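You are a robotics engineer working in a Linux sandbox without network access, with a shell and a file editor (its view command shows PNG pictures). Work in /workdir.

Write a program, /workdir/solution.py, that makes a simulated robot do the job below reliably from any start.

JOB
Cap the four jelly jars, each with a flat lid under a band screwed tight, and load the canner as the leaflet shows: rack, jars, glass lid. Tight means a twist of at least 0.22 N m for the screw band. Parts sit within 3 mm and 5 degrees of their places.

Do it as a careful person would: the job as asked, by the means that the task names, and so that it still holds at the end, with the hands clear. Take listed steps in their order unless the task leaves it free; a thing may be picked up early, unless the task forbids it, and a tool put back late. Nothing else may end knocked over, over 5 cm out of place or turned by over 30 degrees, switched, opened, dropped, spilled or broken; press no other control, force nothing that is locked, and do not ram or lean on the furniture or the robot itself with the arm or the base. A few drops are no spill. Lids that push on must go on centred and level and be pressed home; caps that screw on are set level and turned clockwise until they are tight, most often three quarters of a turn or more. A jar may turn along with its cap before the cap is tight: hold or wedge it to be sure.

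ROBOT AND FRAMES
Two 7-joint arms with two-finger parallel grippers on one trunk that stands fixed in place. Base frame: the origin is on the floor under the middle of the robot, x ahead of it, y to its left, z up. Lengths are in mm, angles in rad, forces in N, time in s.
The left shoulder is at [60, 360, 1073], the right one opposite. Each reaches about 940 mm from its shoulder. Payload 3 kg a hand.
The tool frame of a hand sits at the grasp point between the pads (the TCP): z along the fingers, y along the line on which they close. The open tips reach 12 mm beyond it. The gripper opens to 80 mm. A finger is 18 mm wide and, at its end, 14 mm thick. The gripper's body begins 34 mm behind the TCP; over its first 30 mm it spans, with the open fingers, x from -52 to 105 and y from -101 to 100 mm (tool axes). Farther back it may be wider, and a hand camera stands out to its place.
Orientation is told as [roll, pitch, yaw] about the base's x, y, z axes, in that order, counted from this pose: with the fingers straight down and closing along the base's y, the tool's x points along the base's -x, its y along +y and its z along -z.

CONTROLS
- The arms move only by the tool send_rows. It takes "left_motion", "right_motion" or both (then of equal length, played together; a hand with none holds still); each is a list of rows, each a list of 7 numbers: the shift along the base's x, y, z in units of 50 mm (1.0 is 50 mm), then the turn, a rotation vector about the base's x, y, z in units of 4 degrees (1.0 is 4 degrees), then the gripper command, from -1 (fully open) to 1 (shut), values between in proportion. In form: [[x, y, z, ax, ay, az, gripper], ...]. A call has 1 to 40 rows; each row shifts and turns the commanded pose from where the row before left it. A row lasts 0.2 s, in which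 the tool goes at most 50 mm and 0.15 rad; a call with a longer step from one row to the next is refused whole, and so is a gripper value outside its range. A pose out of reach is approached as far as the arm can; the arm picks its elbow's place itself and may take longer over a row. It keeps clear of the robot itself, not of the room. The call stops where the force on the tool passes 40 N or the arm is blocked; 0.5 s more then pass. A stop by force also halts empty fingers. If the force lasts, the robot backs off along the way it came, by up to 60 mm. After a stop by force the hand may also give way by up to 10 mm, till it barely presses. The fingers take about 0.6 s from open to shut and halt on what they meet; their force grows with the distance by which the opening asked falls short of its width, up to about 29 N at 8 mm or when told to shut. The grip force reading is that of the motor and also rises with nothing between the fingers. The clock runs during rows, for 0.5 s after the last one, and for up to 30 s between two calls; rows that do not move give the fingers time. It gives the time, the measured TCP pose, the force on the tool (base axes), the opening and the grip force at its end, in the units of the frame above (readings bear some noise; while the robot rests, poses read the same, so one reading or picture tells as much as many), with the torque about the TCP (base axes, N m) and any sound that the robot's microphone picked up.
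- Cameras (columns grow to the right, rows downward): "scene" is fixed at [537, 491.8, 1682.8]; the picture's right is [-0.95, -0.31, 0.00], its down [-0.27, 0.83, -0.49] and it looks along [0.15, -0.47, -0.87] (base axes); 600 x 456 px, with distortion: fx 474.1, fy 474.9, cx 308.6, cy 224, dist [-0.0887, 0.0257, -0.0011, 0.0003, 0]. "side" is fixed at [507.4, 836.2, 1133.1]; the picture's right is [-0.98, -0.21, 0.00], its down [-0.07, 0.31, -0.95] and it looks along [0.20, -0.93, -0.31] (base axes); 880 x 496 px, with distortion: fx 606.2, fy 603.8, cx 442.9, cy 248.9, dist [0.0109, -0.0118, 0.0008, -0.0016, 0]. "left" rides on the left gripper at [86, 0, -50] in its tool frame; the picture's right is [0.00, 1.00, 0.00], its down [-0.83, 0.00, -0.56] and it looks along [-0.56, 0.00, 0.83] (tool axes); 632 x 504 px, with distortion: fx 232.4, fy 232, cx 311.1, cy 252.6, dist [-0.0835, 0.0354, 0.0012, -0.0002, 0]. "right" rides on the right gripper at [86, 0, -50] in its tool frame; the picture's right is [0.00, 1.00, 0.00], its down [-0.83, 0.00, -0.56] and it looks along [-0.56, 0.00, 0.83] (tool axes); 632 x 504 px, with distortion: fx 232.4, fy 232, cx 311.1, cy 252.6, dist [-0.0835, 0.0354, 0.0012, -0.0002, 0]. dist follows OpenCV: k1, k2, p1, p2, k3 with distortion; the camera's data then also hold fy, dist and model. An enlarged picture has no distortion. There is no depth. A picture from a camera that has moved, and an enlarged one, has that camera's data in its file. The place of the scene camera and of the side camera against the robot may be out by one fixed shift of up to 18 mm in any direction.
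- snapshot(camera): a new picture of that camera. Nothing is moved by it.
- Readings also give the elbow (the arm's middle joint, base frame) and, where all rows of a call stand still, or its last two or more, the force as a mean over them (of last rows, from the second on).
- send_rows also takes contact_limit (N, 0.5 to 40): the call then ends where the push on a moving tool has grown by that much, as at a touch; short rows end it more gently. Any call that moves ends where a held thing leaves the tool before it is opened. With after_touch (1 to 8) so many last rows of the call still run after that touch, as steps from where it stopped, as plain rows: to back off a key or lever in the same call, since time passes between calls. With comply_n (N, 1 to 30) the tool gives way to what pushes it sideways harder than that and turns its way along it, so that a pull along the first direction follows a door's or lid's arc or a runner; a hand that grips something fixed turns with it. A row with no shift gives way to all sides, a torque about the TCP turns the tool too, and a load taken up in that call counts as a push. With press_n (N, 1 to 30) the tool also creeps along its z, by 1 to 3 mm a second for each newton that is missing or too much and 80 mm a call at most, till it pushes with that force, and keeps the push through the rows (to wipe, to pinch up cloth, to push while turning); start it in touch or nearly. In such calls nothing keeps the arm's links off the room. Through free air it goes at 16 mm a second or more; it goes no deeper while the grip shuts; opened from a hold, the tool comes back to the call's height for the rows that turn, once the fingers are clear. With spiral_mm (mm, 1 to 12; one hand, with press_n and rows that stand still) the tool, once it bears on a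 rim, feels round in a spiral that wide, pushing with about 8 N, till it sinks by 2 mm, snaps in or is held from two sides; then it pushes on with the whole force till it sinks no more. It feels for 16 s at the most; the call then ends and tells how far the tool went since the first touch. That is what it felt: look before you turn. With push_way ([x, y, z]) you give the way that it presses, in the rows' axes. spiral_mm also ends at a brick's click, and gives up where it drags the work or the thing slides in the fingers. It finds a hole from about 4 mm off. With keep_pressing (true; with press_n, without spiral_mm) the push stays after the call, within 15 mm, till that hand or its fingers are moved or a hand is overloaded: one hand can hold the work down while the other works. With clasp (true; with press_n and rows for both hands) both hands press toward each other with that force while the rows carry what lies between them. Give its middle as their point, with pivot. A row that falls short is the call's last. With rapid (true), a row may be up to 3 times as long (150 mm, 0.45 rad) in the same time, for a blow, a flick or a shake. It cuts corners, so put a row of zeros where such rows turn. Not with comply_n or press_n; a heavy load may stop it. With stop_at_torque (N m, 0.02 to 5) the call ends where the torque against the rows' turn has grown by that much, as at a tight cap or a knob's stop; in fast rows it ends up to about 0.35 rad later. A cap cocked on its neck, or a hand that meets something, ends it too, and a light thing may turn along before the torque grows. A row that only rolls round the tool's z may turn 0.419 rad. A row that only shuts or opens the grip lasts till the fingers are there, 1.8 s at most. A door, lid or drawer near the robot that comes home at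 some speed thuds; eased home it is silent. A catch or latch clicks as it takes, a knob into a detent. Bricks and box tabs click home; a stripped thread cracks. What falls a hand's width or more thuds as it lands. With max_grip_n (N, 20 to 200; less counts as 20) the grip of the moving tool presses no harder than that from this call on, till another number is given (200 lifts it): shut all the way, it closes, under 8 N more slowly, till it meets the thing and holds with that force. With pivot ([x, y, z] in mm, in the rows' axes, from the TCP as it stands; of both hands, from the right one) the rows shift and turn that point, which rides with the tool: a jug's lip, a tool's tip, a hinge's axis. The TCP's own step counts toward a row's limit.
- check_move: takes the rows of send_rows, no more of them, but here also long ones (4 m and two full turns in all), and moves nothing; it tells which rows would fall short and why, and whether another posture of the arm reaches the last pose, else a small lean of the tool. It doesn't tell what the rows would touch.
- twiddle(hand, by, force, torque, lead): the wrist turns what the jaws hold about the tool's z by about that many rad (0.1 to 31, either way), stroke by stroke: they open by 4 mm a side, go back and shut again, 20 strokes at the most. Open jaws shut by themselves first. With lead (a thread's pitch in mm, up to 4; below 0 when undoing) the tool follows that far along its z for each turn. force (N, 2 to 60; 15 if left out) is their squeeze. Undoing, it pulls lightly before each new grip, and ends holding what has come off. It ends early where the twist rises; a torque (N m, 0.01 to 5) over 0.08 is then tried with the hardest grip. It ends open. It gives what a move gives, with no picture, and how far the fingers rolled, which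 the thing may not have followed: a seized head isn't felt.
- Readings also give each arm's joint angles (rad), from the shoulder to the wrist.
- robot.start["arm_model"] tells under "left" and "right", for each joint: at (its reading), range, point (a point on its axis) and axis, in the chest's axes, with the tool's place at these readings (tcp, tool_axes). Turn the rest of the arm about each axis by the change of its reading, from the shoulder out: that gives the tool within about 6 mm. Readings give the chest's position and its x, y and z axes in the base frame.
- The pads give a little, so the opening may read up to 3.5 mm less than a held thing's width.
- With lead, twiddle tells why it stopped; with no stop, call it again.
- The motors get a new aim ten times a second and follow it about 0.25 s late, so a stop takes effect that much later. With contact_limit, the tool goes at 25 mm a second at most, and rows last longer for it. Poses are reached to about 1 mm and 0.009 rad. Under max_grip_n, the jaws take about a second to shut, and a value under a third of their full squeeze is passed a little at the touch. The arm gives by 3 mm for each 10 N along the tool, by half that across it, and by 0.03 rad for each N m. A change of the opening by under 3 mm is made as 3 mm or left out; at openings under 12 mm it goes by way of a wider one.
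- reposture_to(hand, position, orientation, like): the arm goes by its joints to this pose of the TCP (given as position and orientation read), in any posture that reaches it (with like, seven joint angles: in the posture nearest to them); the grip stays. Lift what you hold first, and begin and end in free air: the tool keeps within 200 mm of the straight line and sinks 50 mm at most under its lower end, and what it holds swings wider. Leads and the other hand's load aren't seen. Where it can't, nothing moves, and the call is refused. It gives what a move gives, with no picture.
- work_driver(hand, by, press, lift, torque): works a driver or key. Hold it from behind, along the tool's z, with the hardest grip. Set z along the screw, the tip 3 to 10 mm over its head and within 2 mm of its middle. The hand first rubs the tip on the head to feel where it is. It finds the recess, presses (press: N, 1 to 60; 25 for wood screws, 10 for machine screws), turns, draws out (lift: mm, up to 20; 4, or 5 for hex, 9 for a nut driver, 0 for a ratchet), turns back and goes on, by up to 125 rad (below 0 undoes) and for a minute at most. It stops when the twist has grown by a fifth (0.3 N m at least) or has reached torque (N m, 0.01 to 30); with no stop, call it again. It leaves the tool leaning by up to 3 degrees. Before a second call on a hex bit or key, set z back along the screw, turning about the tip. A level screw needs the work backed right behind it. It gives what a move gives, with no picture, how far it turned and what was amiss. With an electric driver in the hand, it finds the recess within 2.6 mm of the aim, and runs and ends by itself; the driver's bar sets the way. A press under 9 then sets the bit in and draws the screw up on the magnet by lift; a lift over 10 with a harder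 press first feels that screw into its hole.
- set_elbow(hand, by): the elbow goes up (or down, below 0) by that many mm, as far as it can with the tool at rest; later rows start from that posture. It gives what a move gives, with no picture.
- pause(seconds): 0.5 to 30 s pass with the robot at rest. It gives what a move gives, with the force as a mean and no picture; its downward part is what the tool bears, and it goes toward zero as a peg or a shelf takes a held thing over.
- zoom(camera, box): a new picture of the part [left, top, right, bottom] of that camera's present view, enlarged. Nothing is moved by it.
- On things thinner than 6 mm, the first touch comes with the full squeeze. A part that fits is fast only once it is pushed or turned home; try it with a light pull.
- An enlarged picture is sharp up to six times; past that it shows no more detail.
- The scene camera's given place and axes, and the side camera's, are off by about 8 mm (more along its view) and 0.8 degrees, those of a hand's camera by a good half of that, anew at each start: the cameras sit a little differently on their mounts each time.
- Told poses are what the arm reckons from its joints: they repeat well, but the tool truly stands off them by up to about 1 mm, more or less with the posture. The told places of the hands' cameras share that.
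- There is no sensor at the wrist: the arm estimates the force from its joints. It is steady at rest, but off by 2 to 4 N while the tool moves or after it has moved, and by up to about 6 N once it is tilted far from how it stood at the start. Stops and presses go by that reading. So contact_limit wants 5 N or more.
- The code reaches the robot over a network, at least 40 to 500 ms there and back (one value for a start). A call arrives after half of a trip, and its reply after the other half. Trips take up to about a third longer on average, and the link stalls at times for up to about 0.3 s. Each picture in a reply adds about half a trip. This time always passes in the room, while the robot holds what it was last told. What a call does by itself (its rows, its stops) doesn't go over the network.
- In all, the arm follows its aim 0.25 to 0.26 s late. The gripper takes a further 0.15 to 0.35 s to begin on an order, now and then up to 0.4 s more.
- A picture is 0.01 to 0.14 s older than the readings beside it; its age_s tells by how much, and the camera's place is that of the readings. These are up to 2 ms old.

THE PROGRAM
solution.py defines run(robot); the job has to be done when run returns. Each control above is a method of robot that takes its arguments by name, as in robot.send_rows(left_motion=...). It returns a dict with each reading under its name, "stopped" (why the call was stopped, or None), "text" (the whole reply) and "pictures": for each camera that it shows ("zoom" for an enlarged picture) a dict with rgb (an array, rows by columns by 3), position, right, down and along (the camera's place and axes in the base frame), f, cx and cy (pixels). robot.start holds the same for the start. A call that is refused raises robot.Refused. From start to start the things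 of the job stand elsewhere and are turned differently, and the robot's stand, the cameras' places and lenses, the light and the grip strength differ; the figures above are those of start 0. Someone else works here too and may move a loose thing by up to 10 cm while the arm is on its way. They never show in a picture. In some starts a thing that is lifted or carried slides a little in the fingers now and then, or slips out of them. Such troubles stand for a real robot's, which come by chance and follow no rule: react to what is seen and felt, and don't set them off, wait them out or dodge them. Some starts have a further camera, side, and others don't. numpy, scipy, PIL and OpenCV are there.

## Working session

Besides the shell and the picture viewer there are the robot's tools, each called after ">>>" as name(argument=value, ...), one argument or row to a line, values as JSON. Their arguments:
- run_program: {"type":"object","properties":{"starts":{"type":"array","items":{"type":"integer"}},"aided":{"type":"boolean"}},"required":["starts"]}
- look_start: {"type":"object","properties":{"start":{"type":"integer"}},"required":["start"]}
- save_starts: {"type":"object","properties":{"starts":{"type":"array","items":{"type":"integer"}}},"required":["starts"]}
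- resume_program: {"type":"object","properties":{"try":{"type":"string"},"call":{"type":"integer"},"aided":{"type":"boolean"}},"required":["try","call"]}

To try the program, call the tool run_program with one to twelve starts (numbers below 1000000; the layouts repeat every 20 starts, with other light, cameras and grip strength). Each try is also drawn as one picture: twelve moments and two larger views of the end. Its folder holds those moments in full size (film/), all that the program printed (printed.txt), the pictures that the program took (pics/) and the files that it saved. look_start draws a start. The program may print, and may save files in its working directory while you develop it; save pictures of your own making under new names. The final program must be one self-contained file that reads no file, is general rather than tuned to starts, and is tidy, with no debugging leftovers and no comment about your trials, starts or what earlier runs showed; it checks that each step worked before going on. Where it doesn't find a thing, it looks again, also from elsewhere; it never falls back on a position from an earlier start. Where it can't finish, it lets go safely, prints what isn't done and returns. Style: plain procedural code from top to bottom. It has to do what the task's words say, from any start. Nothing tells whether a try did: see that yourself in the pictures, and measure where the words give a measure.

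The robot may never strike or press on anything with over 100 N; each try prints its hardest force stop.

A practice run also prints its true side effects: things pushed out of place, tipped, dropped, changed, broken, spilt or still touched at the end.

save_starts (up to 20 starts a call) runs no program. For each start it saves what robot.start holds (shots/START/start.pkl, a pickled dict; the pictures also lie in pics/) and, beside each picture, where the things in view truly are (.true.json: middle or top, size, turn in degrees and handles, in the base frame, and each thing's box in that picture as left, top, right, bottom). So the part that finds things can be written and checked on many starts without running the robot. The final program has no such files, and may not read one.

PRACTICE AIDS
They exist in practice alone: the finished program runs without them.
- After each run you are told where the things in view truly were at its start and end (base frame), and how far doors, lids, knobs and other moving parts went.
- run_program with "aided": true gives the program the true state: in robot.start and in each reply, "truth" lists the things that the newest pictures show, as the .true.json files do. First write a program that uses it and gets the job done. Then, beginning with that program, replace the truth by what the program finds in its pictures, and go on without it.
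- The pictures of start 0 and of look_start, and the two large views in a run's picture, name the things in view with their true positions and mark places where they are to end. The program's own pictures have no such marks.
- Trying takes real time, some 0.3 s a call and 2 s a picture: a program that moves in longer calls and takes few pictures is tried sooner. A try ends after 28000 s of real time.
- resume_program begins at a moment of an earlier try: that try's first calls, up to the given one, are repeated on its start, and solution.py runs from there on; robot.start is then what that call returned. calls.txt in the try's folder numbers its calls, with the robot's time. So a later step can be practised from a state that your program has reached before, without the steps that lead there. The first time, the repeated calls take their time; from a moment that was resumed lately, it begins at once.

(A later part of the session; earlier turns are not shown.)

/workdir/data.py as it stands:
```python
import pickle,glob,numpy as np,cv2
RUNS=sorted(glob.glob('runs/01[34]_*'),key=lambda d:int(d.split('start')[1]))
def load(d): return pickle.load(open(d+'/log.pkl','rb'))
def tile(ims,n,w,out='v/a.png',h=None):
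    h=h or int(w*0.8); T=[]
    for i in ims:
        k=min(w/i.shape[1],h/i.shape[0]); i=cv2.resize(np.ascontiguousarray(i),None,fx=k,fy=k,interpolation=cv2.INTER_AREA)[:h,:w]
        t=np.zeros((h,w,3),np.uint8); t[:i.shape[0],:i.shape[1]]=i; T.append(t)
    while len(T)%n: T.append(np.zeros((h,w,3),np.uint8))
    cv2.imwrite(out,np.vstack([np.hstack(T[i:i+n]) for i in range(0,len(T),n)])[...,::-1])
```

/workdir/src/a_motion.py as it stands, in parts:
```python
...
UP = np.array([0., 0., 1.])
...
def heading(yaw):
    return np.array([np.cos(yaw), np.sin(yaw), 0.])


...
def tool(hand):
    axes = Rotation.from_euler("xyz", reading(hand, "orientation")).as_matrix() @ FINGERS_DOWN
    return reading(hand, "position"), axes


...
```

View /workdir/v/a.png

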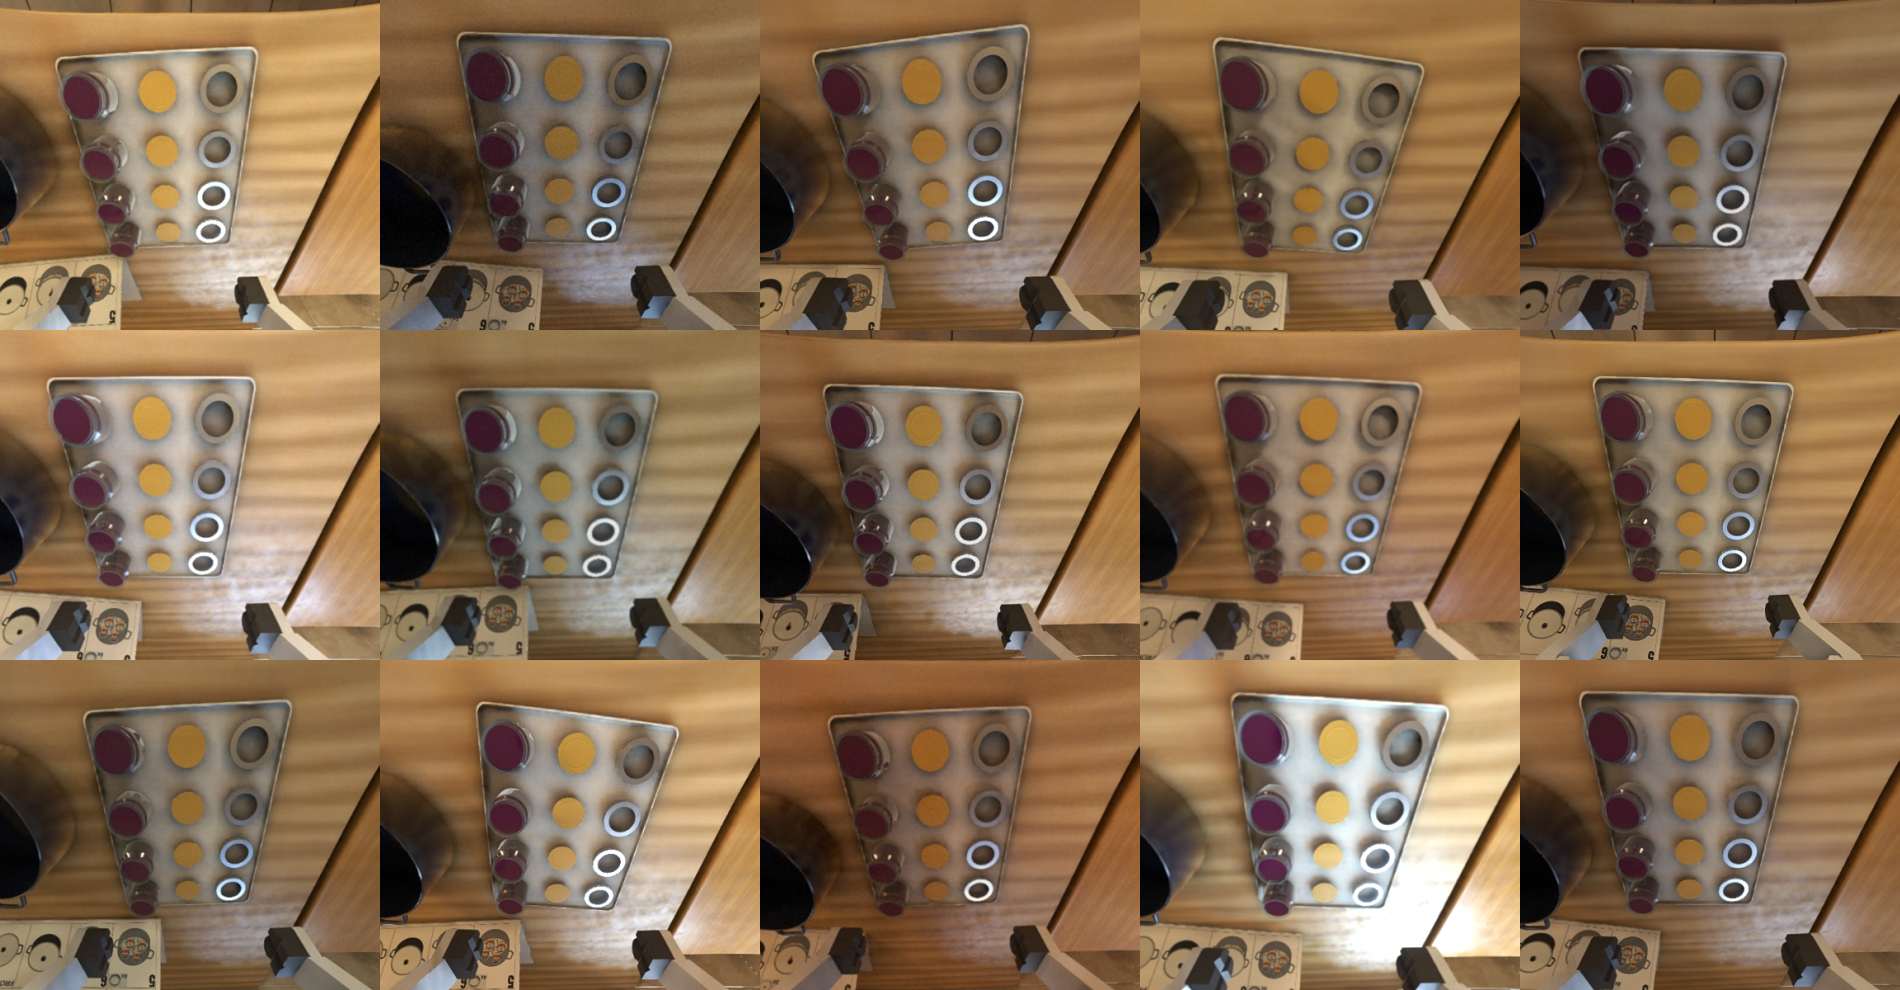

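View /workdir/v/b.png

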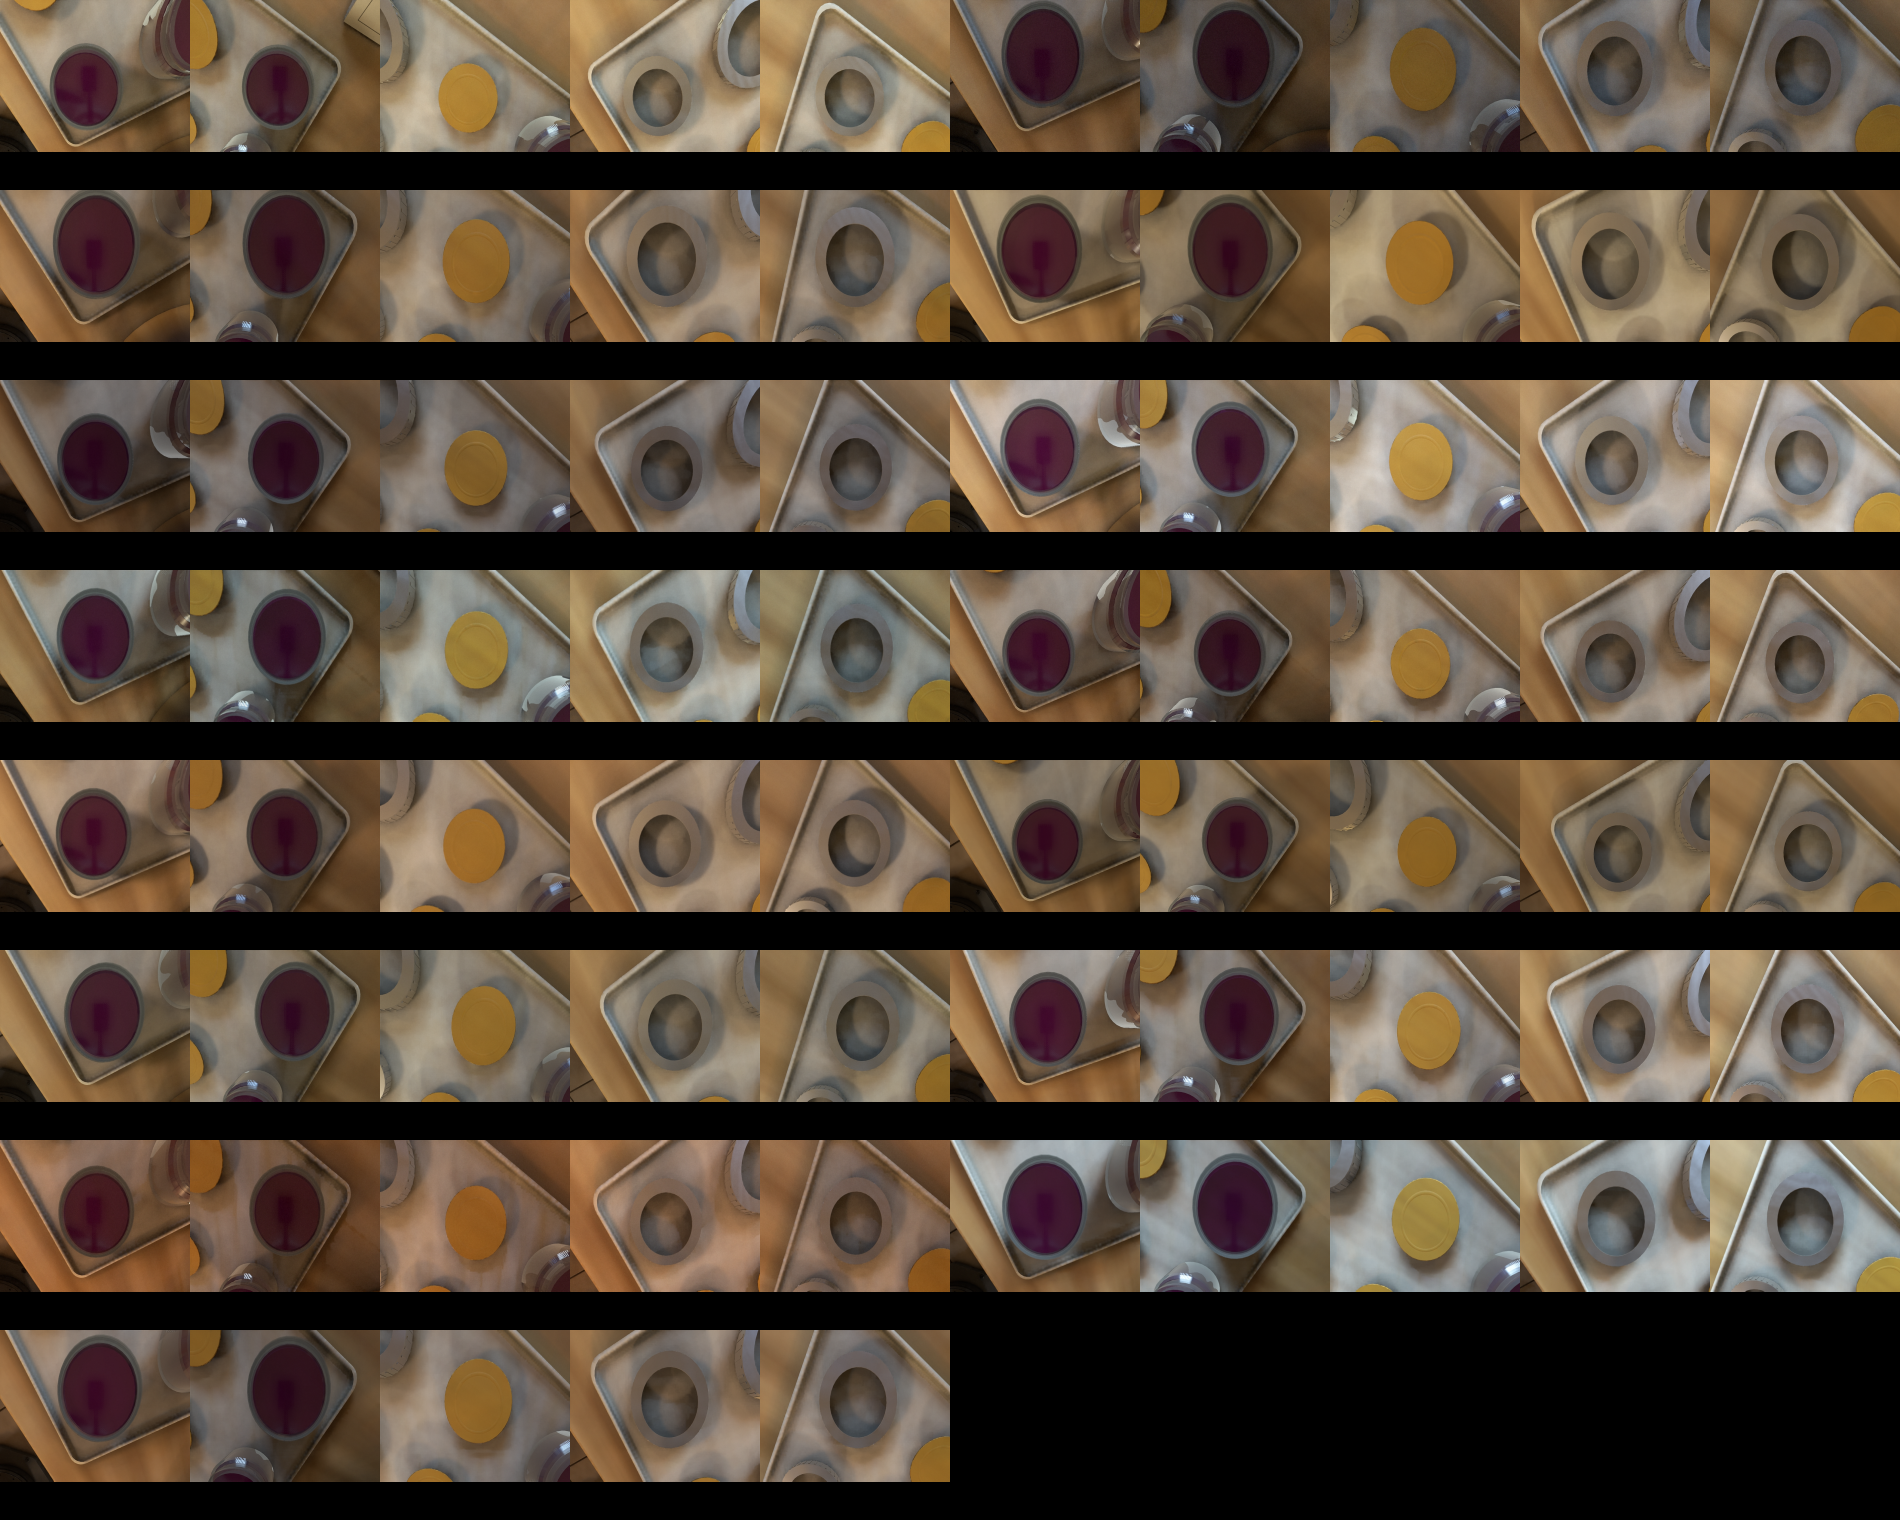

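```bash
cd /workdir; cat > src/b_vision.py <<'EOF'


def circle(radius, z=0., middle=(0., 0.), count=60):
    turn = np.arange(count) * 2 * np.pi / count
    c, s = np.cos(turn), np.sin(turn)
    return np.c_[middle[0] + radius * c, middle[1] + radius * s, z + 0 * c, c, s]


def bar(start, end, z, count):
    way = np.subtract(end, start) / np.linalg.norm(np.subtract(end, start))
    return np.c_[np.linspace(start, end, count), np.tile([z, way[1], -way[0]], (count, 1))]


def frame_of(pose):
    return Rotation.from_euler("zxy", pose[3:6]).as_matrix()


def placed(outline, pose):
    axes = frame_of(pose)
    return pose[:3] + outline[:, :3] @ axes.T, outline[:, 3:] @ axes[:, :2].T


def lens(picture):
    return (np.array([[picture["f"], 0, picture["cx"]], [0, picture.get("fy", picture["f"]), picture["cy"]], [0, 0, 1.]]),
            np.array(picture.get("dist", np.zeros(5)), float))


def pixels(picture, points):
    matrix, (k1, k2, p1, p2, k3) = lens(picture)
    local = (points - picture["position"]) @ picture["axes"]
    depth = np.maximum(local[..., 2], 1.)
    x, y = local[..., 0] / depth, local[..., 1] / depth
    r2 = x * x + y * y
    bend = 1 + r2 * (k1 + r2 * (k2 + r2 * k3))
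    u = x * bend + 2 * p1 * x * y + p2 * (r2 + 2 * x * x)
    v = y * bend + 2 * p2 * x * y + p1 * (r2 + 2 * y * y)
    return np.clip(np.stack([u, v], -1) * np.diag(matrix)[:2] + matrix[:2, 2], -1e4, 1e4)


def mounted(picture, mount):
    axes = Rotation.from_matrix(picture["axes"]).as_matrix()
    return dict(picture, position=picture["position"] + axes @ mount[:3],
                axes=axes @ Rotation.from_rotvec(mount[3:] / 100).as_matrix())


def pixel_size(picture, place):
    return max((place[:3] - picture["position"]) @ picture["axes"][:, 2], 30.) / picture["f"]


def sample(picture, points, blur):
    shades = np.log(cv2.GaussianBlur(picture["rgb"].astype(np.float32), (0, 0), blur) + 25)
    at = pixels(picture, points).astype(np.float32)
    return cv2.remap(shades, at[..., 0], at[..., 1], cv2.INTER_LINEAR, borderValue=(np.nan,) * 3)


def edge_field(picture, middle, size, cell):
    steps = np.arange(-size, size + 1) * cell
    x, y = np.meshgrid(steps, steps, indexing="ij")
    flat = sample(picture, middle + np.stack([x, y, 0 * x], -1), max(0.6, 0.6 * cell / pixel_size(picture, middle)))
    slope = np.nan_to_num(np.gradient(flat, axis=0)) + 1j * np.nan_to_num(np.gradient(flat, axis=1))
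    return (slope ** 2).sum(-1) / ((abs(slope) ** 2).sum(-1) + 0.002)


def score_maps(picture, outline, middle, span, cell, yaws):
    half = int(np.ceil(span / cell))
    size = half + int(np.hypot(outline[:, 0], outline[:, 1]).max() / cell) + 2
    maps = np.zeros((len(yaws), 2 * half + 1, 2 * half + 1))
    for z in np.unique(outline[:, 2]):
        field = edge_field(picture, middle + z * UP, size, cell)
        for total, yaw in zip(maps, yaws):
            points, normals = placed(outline[outline[:, 2] == z], np.array([0, 0, 0, yaw, 0, 0]))
            for (i, j), way in zip(np.rint(points[:, :2] / cell).astype(int) + size - half, normals @ [1, -1j, 0]):
                total += (field[i:i + 2 * half + 1, j:j + 2 * half + 1] * way ** 2).real
    return maps / len(outline)


def matches(pictures, outline, guess, span, cell, rises=(0.,), turns=(0.,), count=1):
    yaws = guess[3] + np.array(turns)
    maps = np.array([np.mean([score_maps(p, outline, guess[:3] + rise * UP, span, cell, yaws) for p in pictures], 0)
                     for rise in rises])
    half, found = maps.shape[-1] // 2, []
    rows, columns = np.indices(maps.shape[2:])
    for _ in range(count):
        k, n, i, j = np.unravel_index(maps.argmax(), maps.shape)
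        place = guess[:3] + [(i - half) * cell, (j - half) * cell, rises[k]]
        found.append((np.r_[place, yaws[n], 0, 0], maps[k, n, i, j]))
        maps[..., np.hypot(rows - i, columns - j) * cell < 35] = -1
    return found


def edge_rays(picture, points, normals, window):
    steps = np.linspace(-window, window, 33)
    lines = sample(picture, points[:, None] + steps[:, None] * normals[:, None], 0.9)
    slope = np.linalg.norm(np.gradient(lines, steps, axis=1), axis=2)
    seen = np.isfinite(slope).all(1)
    slope = np.nan_to_num(slope)
    peaks = (slope[:, 1:-1] >= slope[:, :-2]) & (slope[:, 1:-1] > slope[:, 2:])
    best = (peaks * slope[:, 1:-1] * np.exp(-(steps[1:-1] / window) ** 2)).argmax(1) + 1
    before, top, after = (slope[np.arange(len(best)), best + d] for d in (-1, 0, 1))
    shift = steps[best] + window / 16 * np.clip(0.5 * (after - before) / (2 * top - before - after + 1e-9), -0.5, 0.5)
    rays = points + shift[:, None] * normals - picture["position"]
    good = seen & peaks.any(1) & (top * pixel_size(picture, points.mean(0)) > 0.012)
    return rays / np.linalg.norm(rays, axis=1, keepdims=True), good


def edge_gaps(picture, outline, pose, rays):
    points, normals = placed(outline, pose)
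    across = np.cross(rays, np.cross(frame_of(pose)[:, 2], normals))
    return ((points - picture["position"]) * across).sum(1) / np.linalg.norm(across, axis=1)


def refine(pictures, outline, pose, free, window):
    pose, free = pose.copy(), list(free)
    grain = max(pixel_size(p, pose) for p in pictures)
    slack = np.array([20, 20, 20, 0.5, 0.3, 0.3])[free]
    for window in np.maximum(window * np.array([1, 0.7, 0.5, 0.4]), 2.5 * grain):
        edges = [edge_rays(p, *placed(outline, pose), window) for p in pictures]
        start = pose[free]

        def gaps(values):
            pose[free] = values
            return np.concatenate([edge_gaps(p, outline, pose, rays)[good] for p, (rays, good) in zip(pictures, edges)]
                                  + [(values - start) / slack])
        fit = least_squares(gaps, start, loss="cauchy", f_scale=window / 5, x_scale=slack)
        pose[free] = fit.x
    return pose, np.sum(abs(fit.fun[:-len(free)]) < 0.15 + 0.6 * grain) / (len(outline) * len(pictures))
EOF
cat > dev.py <<'EOF'
import sys; sys.path.insert(0,'/workdir')
from data import *
np.set_printoptions(suppress=True,linewidth=170,precision=2)
exec(open('/workdir/src/a_motion.py').read()+open('/workdir/src/b_vision.py').read())
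def pic(l):
    p=dict(l['pic']); p['axes']=np.c_[p['right'],p['down'],p['along']]; p['position']=np.array(p['position'],float); return p
def truth(l,name): return sorted([np.array([*t['centre'][:2],t['foot_top_z'][1],np.radians(t['yaw']),0,0]) for t in l['truth'] if t['name']==name],key=lambda p:p[0])
def overlay(p,items,k=1):
    im=cv2.resize(np.ascontiguousarray(p['rgb']),None,fx=k,fy=k,interpolation=cv2.INTER_CUBIC)
    for outline,pose in items:
        for u,v in pixels(p,placed(outline,pose)[0]):
            cv2.circle(im,(int((u+.5)*k*16-8),int((v+.5)*k*16-8)),14,(0,255,0),-1,cv2.LINE_AA,4)
    return im
EOF
cat > t6.py <<'EOF'
from dev import *
import time
O={'flat jar lid':(circle(24.2,-0.7),766),'screw band':(np.r_[circle(27.8),circle(20.2)],768),'grape jelly jar':(np.r_[circle(21,-6.5),circle(24,0,count=30)],814)}
for d in RUNS:
    L=load(d); t0=time.time(); s=d[-7:]
    for name,(o,z) in O.items():
        T=truth(L[0],name)
        for P in ([pic(l) for l in L[:3]],):
            f=matches(P,o,np.array([740,255,z,0,0,0.]),230,2.,count=6)
            s+=' | '+' '.join('%.2f(%d)'%(sc,min(np.linalg.norm(p[:2]-t[:2]) for t in T)) for p,sc in f)
    print(s,'%.1f'%(time.time()-t0))
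EOF
python3 t6.py
```

```text
_start1 | 0.65(74) 0.61(72) 0.59(73) 0.56(10) 0.54(9) 0.54(79) | 0.61(11) 0.56(11) 0.56(10) 0.55(9) 0.53(91) 0.51(90) | 0.50(151) 0.42(152) 0.38(9) 0.37(156) 0.36(88) 0.35(9) 0.5
_start2 | 0.75(83) 0.65(82) 0.65(80) 0.57(82) 0.53(8) 0.53(7) | 0.70(5) 0.63(5) 0.58(7) 0.49(7) 0.45(87) 0.44(87) | 0.57(5) 0.54(6) 0.50(9) 0.49(6) 0.30(77) 0.30(113) 0.5
_start3 | 0.85(89) 0.76(3) 0.75(7) 0.72(1) 0.71(83) 0.69(88) | 0.83(2) 0.72(2) 0.69(5) 0.64(3) 0.57(85) 0.56(84) | 0.81(5) 0.79(9) 0.76(8) 0.75(8) 0.34(84) 0.30(165) 0.4
_start4 | 0.74(81) 0.70(3) 0.70(82) 0.70(2) 0.69(5) 0.66(80) | 0.73(6) 0.68(3) 0.64(2) 0.59(83) 0.58(83) 0.57(4) | 0.57(8) 0.52(8) 0.52(11) 0.51(9) 0.29(98) 0.29(135) 0.5
_start5 | 0.81(83) 0.75(1) 0.72(2) 0.70(84) 0.68(4) 0.66(85) | 0.76(4) 0.69(3) 0.65(84) 0.64(86) 0.63(4) 0.62(5) | 0.56(3) 0.53(5) 0.51(5) 0.48(5) 0.43(151) 0.40(159) 0.4
_start6 | 0.82(84) 0.79(3) 0.78(2) 0.78(1) 0.74(4) 0.72(80) | 0.76(5) 0.72(2) 0.67(0) 0.66(2) 0.61(88) 0.61(83) | 0.65(3) 0.62(6) 0.62(5) 0.58(2) 0.34(86) 0.29(162) 0.5
_start7 | 0.84(2) 0.83(85) 0.82(2) 0.78(2) 0.76(82) 0.69(3) | 0.80(5) 0.77(3) 0.64(1) 0.61(3) 0.59(85) 0.58(85) | 0.84(2) 0.82(4) 0.74(1) 0.67(4) 0.31(83) 0.29(161) 0.4
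_start8 | 0.66(7) 0.65(81) 0.65(75) 0.64(7) 0.63(8) 0.63(73) | 0.64(8) 0.64(8) 0.63(7) 0.60(9) 0.59(87) 0.57(87) | 0.43(6) 0.41(8) 0.38(156) 0.37(6) 0.37(151) 0.35(8) 0.5
_start9 | 0.90(2) 0.90(1) 0.89(2) 0.85(1) 0.84(83) 0.78(78) | 0.91(2) 0.82(3) 0.81(2) 0.71(2) 0.70(85) 0.69(86) | 0.79(2) 0.70(1) 0.69(1) 0.64(2) 0.36(139) 0.33(160) 0.4
start10 | 0.88(4) 0.88(2) 0.86(1) 0.84(82) 0.83(4) 0.70(81) | 0.82(2) 0.72(84) 0.71(84) 0.70(2) 0.69(85) 0.68(83) | 0.70(3) 0.64(4) 0.63(3) 0.61(2) 0.36(163) 0.35(144) 0.5
start11 | 0.75(88) 0.61(89) 0.55(89) 0.54(7) 0.53(7) 0.52(7) | 0.68(9) 0.53(8) 0.49(4) 0.47(8) 0.47(79) 0.46(78) | 0.44(5) 0.44(6) 0.36(7) 0.35(6) 0.30(66) 0.28(176) 0.2
start32 | 0.89(1) 0.89(1) 0.87(0) 0.85(83) 0.81(1) 0.77(86) | 0.90(1) 0.81(1) 0.72(2) 0.65(1) 0.63(85) 0.62(84) | 0.82(1) 0.79(4) 0.78(1) 0.72(2) 0.33(159) 0.33(80) 0.3
start53 | 0.89(1) 0.88(1) 0.88(79) 0.87(0) 0.81(1) 0.75(78) | 0.96(1) 0.85(2) 0.78(2) 0.70(2) 0.64(84) 0.63(85) | 0.80(1) 0.74(2) 0.72(1) 0.64(3) 0.36(82) 0.31(162) 0.4
start74 | 0.87(2) 0.86(6) 0.84(2) 0.80(88) 0.76(6) 0.74(84) | 0.85(6) 0.72(3) 0.70(3) 0.65(87) 0.63(87) 0.62(6) | 0.68(9) 0.66(7) 0.63(5) 0.62(8) 0.40(155) 0.39(155) 0.3
start95 | 0.84(90) 0.76(2) 0.76(4) 0.75(0) 0.73(86) 0.70(2) | 0.82(3) 0.70(2) 0.61(6) 0.58(5) 0.57(83) 0.57(85) | 0.80(3) 0.73(8) 0.72(5) 0.68(8) 0.34(84) 0.28(169) 0.4
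```

```bash
cd /workdir; cat > t7.py <<'EOF'
from dev import *
def col(p,pts):
    s=sample(p,pts[None],1.)[0]; s=np.nanmedian(s,0); return np.array([s[0]-s[1],s[1]-s[2],s[1]])
for d in RUNS:
    L=load(d); s=d[-7:]
    for name,r,dz,idx in (('flat jar lid',12,0,(0,1,2)),('screw band',24,0,(0,)),('grape jelly jar',8,-6.5,(0,1,2))):
        C=[]
        for i in idx:
            p=pic(L[i])
            for t in truth(L[0],name):
                o=circle(r,dz); q=t.copy()
                if 'band' in name: q=matches([p],np.r_[circle(27.8),circle(20.2)],t,12,1.)[0][0]
                C.append(col(p,placed(o,q)[0]))
        C=np.array(C); s+=' | '+' '.join('%.2f..%.2f'%(a,b) for a,b in zip(np.nanmin(C,0)[:2],np.nanmax(C,0)))
    p=pic(L[0]); t=truth(L[0],'canning tray')[0]; t[2]=754
    s+=' tray %s wood %s'%(col(p,placed(circle(10),t)[0])[:2],col(p,placed(circle(20),np.array([650,450,750,0,0,0]))[0])[:2])
    print(s)
EOF
python3 t7.py
```

```text
_start1 | 0.21..0.26 0.42..0.72 | -0.00..0.09 0.00..0.18 | 0.31..0.80 -0.48..0.00 tray [0.13 0.14] wood [0.2  0.37]
_start2 | 0.20..0.28 0.32..0.72 | -0.15..0.13 -0.21..0.19 | 0.40..0.53 -0.25..-0.06 tray [0.07 0.09] wood [0.2  0.31]
_start3 | 0.25..0.32 0.39..0.71 | -0.13..0.14 -0.10..0.18 | 0.42..0.58 -0.22..-0.00 tray [0.12 0.11] wood [0.25 0.36]
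_start4 | 0.30..0.31 0.65..0.79 | -0.12..0.14 -0.14..0.21 | 0.37..0.55 -0.19..0.01 tray [0.12 0.2 ] wood [0.25 0.43]
_start5 | 0.22..0.27 0.39..0.66 | -0.03..0.11 -0.07..0.10 | 0.38..0.73 -0.48..-0.10 tray [0.09 0.1 ] wood [0.18 0.29]
_start6 | 0.19..0.24 0.47..0.69 | -0.06..0.07 -0.06..0.10 | 0.35..0.65 -0.38..-0.13 tray [0.06 0.04] wood [0.19 0.29]
_start7 | 0.13..0.21 0.41..0.68 | -0.10..0.04 -0.10..0.09 | 0.41..0.55 -0.31..-0.11 tray [-0.    0.04] wood [0.13 0.29]
_start8 | 0.20..0.27 0.40..0.75 | -0.00..0.13 -0.04..0.15 | 0.45..0.78 -0.50..-0.10 tray [0.14 0.07] wood [0.2  0.33]
_start9 | 0.30..0.33 0.57..0.74 | -0.11..0.15 -0.18..0.18 | 0.41..0.59 -0.27..-0.02 tray [0.15 0.17] wood [0.27 0.39]
start10 | 0.27..0.29 0.58..0.76 | -0.09..0.14 -0.12..0.19 | 0.38..0.80 -0.48..-0.01 tray [0.11 0.16] wood [0.23 0.39]
start11 | 0.24..0.27 0.47..0.69 | -0.13..0.10 -0.18..0.18 | 0.34..0.48 -0.22..-0.03 tray [0.08 0.11] wood [0.21 0.33]
start32 | 0.17..0.25 0.35..0.71 | -0.06..0.10 -0.09..0.10 | 0.48..0.62 -0.29..-0.10 tray [0.02 0.03] wood [0.18 0.29]
start53 | 0.37..0.41 0.51..0.72 | -0.04..0.19 -0.11..0.18 | 0.45..0.60 -0.17..0.06 tray [0.21 0.18] wood [0.31 0.37]
start74 | 0.09..0.18 0.28..0.66 | -0.10..0.06 -0.03..0.06 | 0.48..0.62 -0.46..-0.25 tray [-0.03  0.01] wood [0.11 0.23]
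start95 | 0.26..0.31 0.48..0.68 | -0.12..0.13 -0.14..0.13 | 0.38..0.63 -0.37..-0.01 tray [0.08 0.06] wood [0.24 0.32]
```

```bash
cd /workdir; cat >> src/b_vision.py <<'EOF'


def sight_lines(picture, marks, radius, guess):
    outline = np.vstack([circle(radius, 0, mark, 20) for mark in marks])
    pose, _ = matches([picture], outline, guess, 25, 1., turns=np.arange(-3, 4) * 0.015)[0]
    pose, _ = refine([picture], outline, pose, [0, 1, 2, 3], 2.5)
    lines = []
    for number, mark in enumerate(marks):
        middle = np.r_[pose[:3] + frame_of(pose)[:, :2] @ mark, 0, 0, 0]
        middle, support = refine([picture], circle(radius), middle, [0, 1, 2] if radius > 10 else [0, 1], 2.)
        if support > 0.6:
            lines.append((picture, number, (middle[:3] - picture["position"]) @ picture["axes"]))
    return lines


def solve_mount(lines, marks, guess):
    def misses(values):
        spots = np.c_[values[7:].reshape(-1, 2), np.full(len(marks), values[6])]
        views = [mounted(picture, values[:6]) for picture, _, _ in lines]
        return np.array([np.cross((spots[number] - view["position"]) @ view["axes"], way / np.linalg.norm(way))
                         for view, (_, number, way) in zip(views, lines)])
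    start = np.r_[np.zeros(6), guess[2], (guess[:2] + marks @ frame_of(guess)[:2, :2].T).ravel()]
    weight = np.r_[[0.02] * 3, [0.1] * 3, 0.01, np.full(2 * len(marks), 0.001)]
    values = start
    for scale in (2., 0.2):
        values = least_squares(lambda v: np.r_[misses(v).ravel(), (v - start) * weight], values, loss="soft_l1", f_scale=scale).x
    return values, np.linalg.norm(misses(values), axis=1)
EOF
cat > t8.py <<'EOF'
from dev import *
import time
HOLES=np.array([r*heading(k*np.pi/2)[:2] for k in range(4) for r in (46,63,80.3)])
M={}
for d in RUNS:
    L=load(d); t0=time.time()
    T=np.array(truth(L[0],'flat jar lid')); g=T.mean(0); g[2:]=765.3,0,0,0; marks=T[:,:2]-g[:2]
    lines=sum([sight_lines(pic(l),marks,24.2,g) for l in L if l['tag']=='cal' and l['hand']=='left'],[])
    v,e=solve_mount(lines,marks,g); M[d,'left']=v[:6]
    print(d[-7:],'L',len(lines),v[:7],'err %.2f %.2f'%(np.median(e),e.max()),(v[7:].reshape(-1,2)-T[:,:2]).mean(0),np.linalg.norm(np.diff(v[7:].reshape(-1,2),axis=0),axis=1))
    V=[l for l in L if l['tag']=='cal' and l['hand']=='right']
    g=truth(V[-1],'jar rack')[0]; g[2]=752
    lines=sum([sight_lines(pic(l),HOLES,3.9,g) for l in V],[])
    v,e=solve_mount(lines,HOLES,g); M[d,'right']=v[:6]; P=v[7:].reshape(-1,2)
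    print(' '*7,'R',len(lines),v[:7],'err %.2f %.2f'%(np.median(e),e.max()),P.mean(0)-g[:2],np.linalg.norm(P-P.mean(0),axis=1).reshape(4,3).mean(0),'%.1f'%(time.time()-t0))
pickle.dump(M,open('mounts.pkl','wb'))
EOF
python3 t8.py
```

```text
_start1 L 23 [  5.66  -4.58  -5.88   0.58   0.22   0.6  766.26] err 0.12 0.27 [-0.59 -1.23] [80.01 79.94 79.85]
        R 71 [  1.07  -1.27  -5.64  -0.13   1.06   0.2  752.36] err 0.11 0.31 [1.29 0.25] [45.12 62.12 79.19] 8.1
_start2 L 23 [  1.44   4.45   8.51  -0.07   0.11   0.07 765.41] err 0.16 3.21 [-0.45 -0.89] [80.01 80.07 79.57]
        R 46 [ -2.03   4.43   1.97  -0.39  -0.18   0.1  751.42] err 0.16 6.46 [ 0.64 -0.17] [45.04 61.92 78.83] 7.4
_start3 L 18 [  1.43  -0.91  12.04  -0.87  -0.91   1.01 765.21] err 0.80 4.87 [ 0.03 -0.66] [76.16 79.78 75.24]
        R 70 [ -2.7    3.68   0.54   0.13  -0.28   0.64 752.86] err 0.12 2.12 [0.74 0.77] [45.02 62.   79.02] 9.9
_start4 L 18 [  4.69  -0.12  10.17   0.12   0.63  -3.02 766.23] err 1.12 6.43 [ 0.54 -0.39] [78.44 79.45 79.73]
        R 64 [ -0.71   2.35   0.22  -0.44  -0.04  -1.48 752.83] err 0.24 14.65 [-0.6   0.07] [44.45 61.25 78.03] 15.7
_start5 L 23 [ -0.23  -3.95   1.65   0.34   0.35  -0.08 765.94] err 0.22 0.40 [-1.05 -0.46] [80.   79.98 79.95]
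        R 72 [ -1.59  -0.95  10.04  -1.08   0.88   0.01 752.26] err 0.11 0.90 [-0.54  0.4 ] [44.82 61.72 78.65] 6.2
_start6 L 23 [  3.76   1.05   2.87   0.55   0.23  -1.04 766.64] err 0.13 0.49 [-0.78  0.18] [80.04 80.11 80.01]
        R 72 [ -0.33  -0.87   2.27  -0.03  -0.32   0.63 752.4 ] err 0.10 1.29 [-0.53  0.67] [44.78 61.7  78.63] 7.1
_start7 L 23 [ -0.68   0.58   2.14  -0.51   0.1    0.27 764.96] err 0.28 0.53 [-1.19 -0.48] [80.09 80.12 80.07]
        R 71 [  2.1   -3.09  -2.01  -0.16  -0.6    0.38 752.79] err 0.19 0.44 [ 0.54 -0.31] [44.89 61.81 78.79] 7.5
_start8 L 23 [  2.73  -4.45  -4.74   0.04   1.22  -0.16 765.26] err 0.14 0.34 [-0.18  0.23] [79.95 79.87 79.92]
        R 62 [  3.69  25.44  36.12  16.97 -14.41  27.53 754.51] err 4.41 16.46 [-2.48 -3.99] [40.93 55.06 70.36] 15.4
_start9 L 23 [  0.81  -2.22  -0.09  -0.49  -0.33   1.14 765.07] err 0.20 0.43 [-0.48 -1.05] [80.   79.94 79.8 ]
        R 71 [  5.09   1.89  -1.89  -0.37  -0.73  -0.06 752.42] err 0.13 0.30 [-0.59 -1.66] [44.83 61.73 78.68] 9.9
start10 L 23 [ -1.22   0.51  -9.13   0.32  -0.22   0.24 766.41] err 0.12 1.33 [-1.05 -0.49] [80.25 79.99 80.16]
        R 72 [ -0.48  -0.98   3.59  -0.03   0.45   0.28 753.59] err 0.10 1.40 [-0.8   0.53] [45.01 61.98 79.01] 8.6
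start11 L 23 [ -6.71   1.79   3.5   -0.38  -0.57   0.22 766.  ] err 0.08 0.17 [0.34 1.1 ] [79.87 79.83 79.88]
        R 71 [ -0.66   3.9   -3.12   0.37  -0.41   0.5  753.02] err 0.14 0.79 [ 0.8  -0.31] [44.98 62.   78.96] 7.1
start32 L 23 [ -1.9    0.61   2.05  -0.08  -0.01  -0.18 765.93] err 0.15 0.36 [-0.02 -0.69] [80.13 80.17 80.22]
        R 72 [ -3.89   3.43   3.76   0.56   0.38  -0.6  752.  ] err 0.13 0.60 [-0.16 -1.17] [45.   61.99 79.02] 8.5
start53 L 23 [ -1.86   1.18  -1.77  -0.08   0.45   0.57 765.84] err 0.08 0.25 [ 0.51 -0.08] [79.98 80.03 80.17]
        R 71 [ -0.24   3.28   0.25  -0.35  -1.03   0.09 752.53] err 0.10 0.92 [ 1.82 -0.67] [45.15 62.19 79.27] 9.6
start74 L 15 [ 11.75  24.06 -21.67   5.82  -3.46  -4.22 776.84] err 2.13 8.15 [-7.76 -6.45] [90.66 86.03 84.48]
        R 38 [ 16.2   -9.6   68.31  12.17 -13.51   9.79 733.17] err 2.38 16.71 [ 0.17 -3.73] [35.14 46.88 59.36] 14.1
start95 L 21 [ -2.09   0.18  11.94   0.11  -0.38   0.94 765.34] err 0.47 3.83 [-0.26  0.11] [79.3  78.82 76.52]
        R 56 [ 23.84   2.96  25.3    5.79 -18.7   20.89 744.82] err 3.08 8.15 [ 0.05 -1.56] [41.85 57.98 73.53] 11.8
```

```bash
cd /workdir; python3 - <<'EOF'
s=open('src/b_vision.py').read()
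s=s.replace('''    shades = np.log(cv2.GaussianBlur(picture["rgb"].astype(np.float32), (0, 0), blur) + 25)
    at = pixels(picture, points).astype(np.float32)
    return cv2.remap(shades, at[..., 0], at[..., 1], cv2.INTER_LINEAR, borderValue=(np.nan,) * 3)
''','''    blur = round(blur, 1)
    if blur not in picture["shades"]:
        picture["shades"][blur] = np.log(cv2.GaussianBlur(picture["rgb"].astype(np.float32), (0, 0), blur) + 25)
    at = pixels(picture, points).astype(np.float32)
    return cv2.remap(picture["shades"][blur], at[..., 0], at[..., 1], cv2.INTER_LINEAR, borderValue=(np.nan,) * 3)
''')
s=s.replace('''    pose, _ = matches([picture], outline, guess, 25, 1., turns=np.arange(-3, 4) * 0.015)[0]
    pose, _ = refine([picture], outline, pose, [0, 1, 2, 3], 2.5)
''','''    pose, _ = matches([picture], outline, guess, 30, 1.2, np.arange(-20, 21, 2.5), np.arange(-2, 3) * 0.02)[0]
    pose, _ = refine([picture], outline, pose, range(6), 3.)
''').replace('''middle, support = refine([picture], circle(radius), middle, [0, 1, 2] if radius > 10 else [0, 1], 2.)
        if support > 0.6:''','''middle, support = refine([picture], circle(radius, count=40), middle, [0, 1], 2.)
        if support > 0.6:''')
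s=s.replace('''def pixel_size(''','''def pixel_size(''')
open('src/b_vision.py','w').write(s)
s=open('dev.py').read().replace("p['position']=np.array(p['position'],float); return p","p['position']=np.array(p['position'],float); p['shades']={}; return p")
open('dev.py','w').write(s)
EOF
cat > t8.py <<'EOF'
from dev import *
import time
HOLES=np.array([r*heading(k*np.pi/2)[:2] for k in range(4) for r in (45,62,79)])
M={}
for d in RUNS:
    L=load(d); t0=time.time()
    T=np.array(truth(L[0],'flat jar lid')); g=T.mean(0); g[2:]=765.3,0,0,0; marks=T[:,:2]-g[:2]
    lines=sum([sight_lines(pic(l),marks,24.2,g) for l in L if l['tag']=='cal' and l['hand']=='left'],[])
    v,e=solve_mount(lines,marks,g); M[d,'left']=v[:6]
    print(d[-7:],'L',len(lines),v[:7],'err %.2f %.2f'%(np.median(e),e.max()),(v[7:].reshape(-1,2)-T[:,:2]).mean(0),np.linalg.norm(np.diff(v[7:].reshape(-1,2),axis=0),axis=1))
    V=[l for l in L if l['tag']=='cal' and l['hand']=='right']
    g=truth(V[-1],'jar rack')[0]; g[2]=752
    lines=sum([sight_lines(pic(l),HOLES,3.9,g) for l in V],[])
    v,e=solve_mount(lines,HOLES,g); M[d,'right']=v[:6]; P=v[7:].reshape(-1,2)
    print(' '*7,'R',len(lines),v[:7],'err %.2f %.2f'%(np.median(e),e.max()),P.mean(0)-g[:2],np.linalg.norm(P-P.mean(0),axis=1).reshape(4,3).mean(0),'%.1f'%(time.time()-t0))
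pickle.dump(M,open('mounts.pkl','wb'))
EOF
python3 t8.py
```

```text
_start1 L 23 [  5.73  -4.4   -5.86   0.65   0.19   0.61 766.3 ] err 0.14 0.30 [-0.61 -1.25] [79.99 79.94 79.87]
        R 71 [  1.03  -1.28  -5.68  -0.14   1.09   0.18 752.34] err 0.11 0.50 [1.28 0.25] [45.14 62.15 79.22] 10.5
_start2 L 23 [  1.61   3.81   8.6   -0.36   0.     0.23 765.52] err 0.16 0.45 [-0.37 -0.89] [79.88 79.95 79.88]
        R 49 [ -1.53   3.54   0.83  -0.83  -0.6    0.84 751.18] err 0.13 1.31 [-0.17 -0.39] [45.15 62.12 79.18] 9.5
_start3 L 23 [ -0.87   1.24  12.43   0.04   0.49   0.3  766.94] err 0.09 0.23 [ 0.68 -0.11] [80.09 80.12 80.24]
        R 70 [ -2.57   3.53   0.5    0.08  -0.33   0.65 752.78] err 0.13 2.04 [0.76 0.77] [45.05 62.02 79.04] 8.9
_start4 L 23 [  3.47  -0.18   9.89   0.01   0.53   0.01 766.86] err 0.24 0.69 [-0.74 -0.43] [80.28 80.3  80.09]
        R 71 [ -0.07   2.08  -2.21  -0.75  -0.61  -0.65 752.06] err 0.19 0.53 [-0.64  0.04] [45.02 62.04 79.08] 9.2
_start5 L 23 [ -0.3   -3.88   1.57   0.35   0.4   -0.11 766.  ] err 0.17 0.37 [-1.03 -0.47] [80.03 80.   80.  ]
        R 71 [ -1.62  -0.86   9.8   -1.08   0.89   0.02 752.3 ] err 0.12 0.91 [-0.56  0.39] [44.84 61.79 78.74] 9.8
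_start6 L 23 [  3.9    1.15   2.88   0.58   0.15  -0.99 766.67] err 0.14 0.56 [-0.81  0.17] [80.07 80.09 80.04]
        R 72 [ -0.27  -0.77   2.23  -0.    -0.34   0.61 752.44] err 0.12 0.88 [-0.53  0.67] [44.79 61.7  78.64] 9.1
_start7 L 23 [ -0.72   0.63   2.06  -0.51   0.1    0.31 765.07] err 0.29 0.52 [-1.2 -0.5] [80.12 80.12 80.03]
        R 71 [  2.1   -3.15  -2.05  -0.18  -0.59   0.38 752.73] err 0.17 0.53 [ 0.54 -0.31] [44.9  61.83 78.83] 10.2
_start8 L 23 [  2.73  -4.34  -4.94   0.03   1.2   -0.09 765.46] err 0.13 0.26 [-0.22  0.2 ] [79.92 79.96 79.92]
        R 71 [ -3.85   0.2   -7.6    0.3   -0.65  -0.04 751.48] err 0.17 0.77 [0.08 1.22] [44.87 61.92 78.92] 8.6
_start9 L 23 [  0.79  -2.29  -0.09  -0.51  -0.33   1.17 765.04] err 0.19 0.45 [-0.49 -1.05] [79.99 80.   79.76]
        R 71 [  5.06   1.86  -1.97  -0.38  -0.7   -0.1  752.38] err 0.14 0.41 [-0.58 -1.66] [44.87 61.76 78.72] 7.8
start10 L 23 [ -1.34   0.11  -8.8    0.23  -0.12   0.13 766.18] err 0.10 0.26 [-0.99 -0.48] [80.05 79.93 80.08]
        R 72 [ -0.61  -0.98   3.37  -0.05   0.51   0.23 753.57] err 0.12 0.58 [-0.81  0.52] [45.02 62.02 79.08] 8.3
start11 L 23 [ -6.69   1.82   3.48  -0.38  -0.57   0.19 766.04] err 0.09 0.21 [0.34 1.1 ] [79.89 79.82 79.87]
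        R 66 [ -0.81   3.97  -3.23   0.4   -0.34   0.36 752.9 ] err 0.20 0.79 [ 0.78 -0.33] [44.93 61.85 79.01] 8.5
start32 L 23 [ -1.85   0.67   1.99  -0.06  -0.02  -0.21 765.95] err 0.17 0.39 [-0.01 -0.7 ] [80.17 80.19 80.27]
        R 71 [ -3.82   3.44   3.8    0.58   0.35  -0.59 751.93] err 0.13 0.76 [-0.16 -1.16] [45.02 62.   79.03] 11.3
start53 L 23 [ -2.01   1.16  -1.79  -0.11   0.51   0.55 765.95] err 0.11 0.28 [ 0.52 -0.08] [79.99 80.04 80.15]
        R 70 [ -0.33   3.34   0.26  -0.32  -0.98   0.04 752.46] err 0.11 0.55 [ 1.82 -0.69] [45.13 62.19 79.28] 8.5
start74 L 23 [  0.49  -4.39  10.67  -0.06  -0.21   0.39 766.18] err 0.11 0.35 [-0.82 -1.61] [79.97 80.16 80.27]
        R 70 [ -2.74  -2.86  -9.89   0.26   0.4    0.81 752.23] err 0.10 2.09 [-0.81 -1.26] [44.99 61.97 79.  ] 8.5
start95 L 23 [ -2.98  -0.13   9.91  -0.53  -0.01   1.18 766.59] err 0.19 0.49 [ 0.92 -0.05] [79.75 79.87 79.86]
        R 72 [  1.73  -1.11  -9.42   0.25  -0.1    0.32 752.45] err 0.13 1.04 [0.86 0.03] [44.98 62.01 79.06] 8.5
```

```bash
cd /workdir; cat > t9.py <<'EOF'
from dev import *
M=pickle.load(open('mounts.pkl','rb'))
def profile(p,pose,r0,r1,n=200):
    rr=np.linspace(r0,r1,n); o=circle(1,count=90)
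    P=pose[:3]+np.concatenate([rr[:,None,None]*o[None,:,:2],np.zeros((n,90,1))],-1)
    s=sample(p,P,0.7); g=np.linalg.norm(np.gradient(s,rr,axis=0),axis=2)
    return rr,np.nanmedian(g,1)
def peaks(rr,g,th=0.15):
    return [(round(rr[i],2),round(g[i],2)) for i in range(1,len(g)-1) if g[i]>=g[i-1] and g[i]>g[i+1] and g[i]>th*g.max()]
O={'flat jar lid':(circle(24.2),765.5),'screw band':(np.r_[circle(20.2)],768),'grape jelly jar':(np.r_[circle(21)],807.5)}
for name,(o,z) in O.items():
    G=[]; D=[]
    for d in RUNS:
        L=load(d); T=truth(L[0],name); P=[mounted(pic(l),M[d,'left']) for l in L if l['tag']=='top '+name]; H=[mounted(pic(l),M[d,'left']) for l in L if l['tag']=='hover '+name][0]
        Q=[]
        for p,t in zip(P,T):
            t[2]=z; q,sc=matches([p],o,t,6,.5,np.arange(-6,7,2))[0]; q,su=refine([p],o,q,[0,1,2],1.5); Q.append(np.r_[q[:3],sc,su])
            q[2]=z; rr,g=profile(p,q,15,32); G.append(g)
        Q=np.array(Q); q,sc=matches([H],o,np.r_[Q[1,:3],0,0,0],6,.5,np.arange(-6,7,2))[0]; q,su=refine([H],o,q,[0,1,2],1.5)
        q2,su2=refine([H,P[1]],o,np.r_[Q[1,:3],0,0,0],[0,1,2],1.5)
        D.append(np.r_[np.linalg.norm(np.diff(Q[:,:2],axis=0),axis=1),Q[:,2].mean(),Q[:,3:].min(0),q[:3]-Q[1,:3],sc,su,q2[2]])
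    D=np.array(D); print(name,'spacing3, z, score, support | hover dxyz, score, support, z2'); print(D.mean(0)); print(D.std(0)); print(D.min(0)); print(peaks(rr,np.mean(G,0),0.1))
EOF
python3 t9.py 2>&1 | sed 's/np.float64//g; s/np.float32//g'
```

```text
flat jar lid spacing3, z, score, support | hover dxyz, score, support, z2
[ 80.06  79.95  79.85 766.25   0.93   0.99  -0.14   0.35   0.73   0.94   0.99 766.47]
[0.15 0.2  0.22 0.85 0.01 0.01 0.27 0.44 0.32 0.01 0.01 1.01]
[ 79.81  79.43  79.54 764.66   0.91   0.97  -0.84  -1.18   0.14   0.93   0.95 764.98]
[((16.03), (0.19)), ((16.62), (0.12)), ((17.05), (0.12)), ((18.08), (0.17)), ((24.31), (0.79))]
screw band spacing3, z, score, support | hover dxyz, score, support, z2
[ 80.07  80.    79.84 768.72   0.93   0.99  -0.16   0.06  -0.33   0.77   0.93 768.32]
[0.23 0.22 0.28 0.88 0.03 0.02 0.45 0.42 1.45 0.05 0.05 0.92]
[ 79.79  79.52  79.35 767.08   0.85   0.9   -1.19  -0.46  -1.75   0.72   0.83 767.08]
[((20.3), (1.37)), ((27.9), (0.31))]
grape jelly jar spacing3, z, score, support | hover dxyz, score, support, z2
[ 80.02  79.91  79.79 815.3    0.9    0.97  -0.22   0.4   -6.28   0.8    0.92 814.53]
[0.27 0.31 0.21 0.82 0.04 0.08 0.37 0.32 0.82 0.03 0.03 0.84]
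[ 79.37  79.12  79.42 814.22   0.82   0.73  -0.79  -0.12  -6.89   0.74   0.87 813.02]
[((15.26), (0.06)), ((15.43), (0.06)), ((15.77), (0.07)), ((16.03), (0.07)), ((16.79), (0.07)), ((17.22), (0.07)), ((17.48), (0.07)), ((17.82), (0.06)), ((17.99), (0.06)), ((18.33), (0.07)), ((18.76), (0.07)), ((18.93), (0.07)), ((19.19), (0.07)), ((19.44), (0.07)), ((19.7), (0.07)), ((19.95), (0.07)), ((20.13), (0.07)), ((21.32), (0.32)), ((22.43), (0.63)), ((23.54), (0.19)), ((23.97), (0.18)), ((25.68), (0.42))]
```

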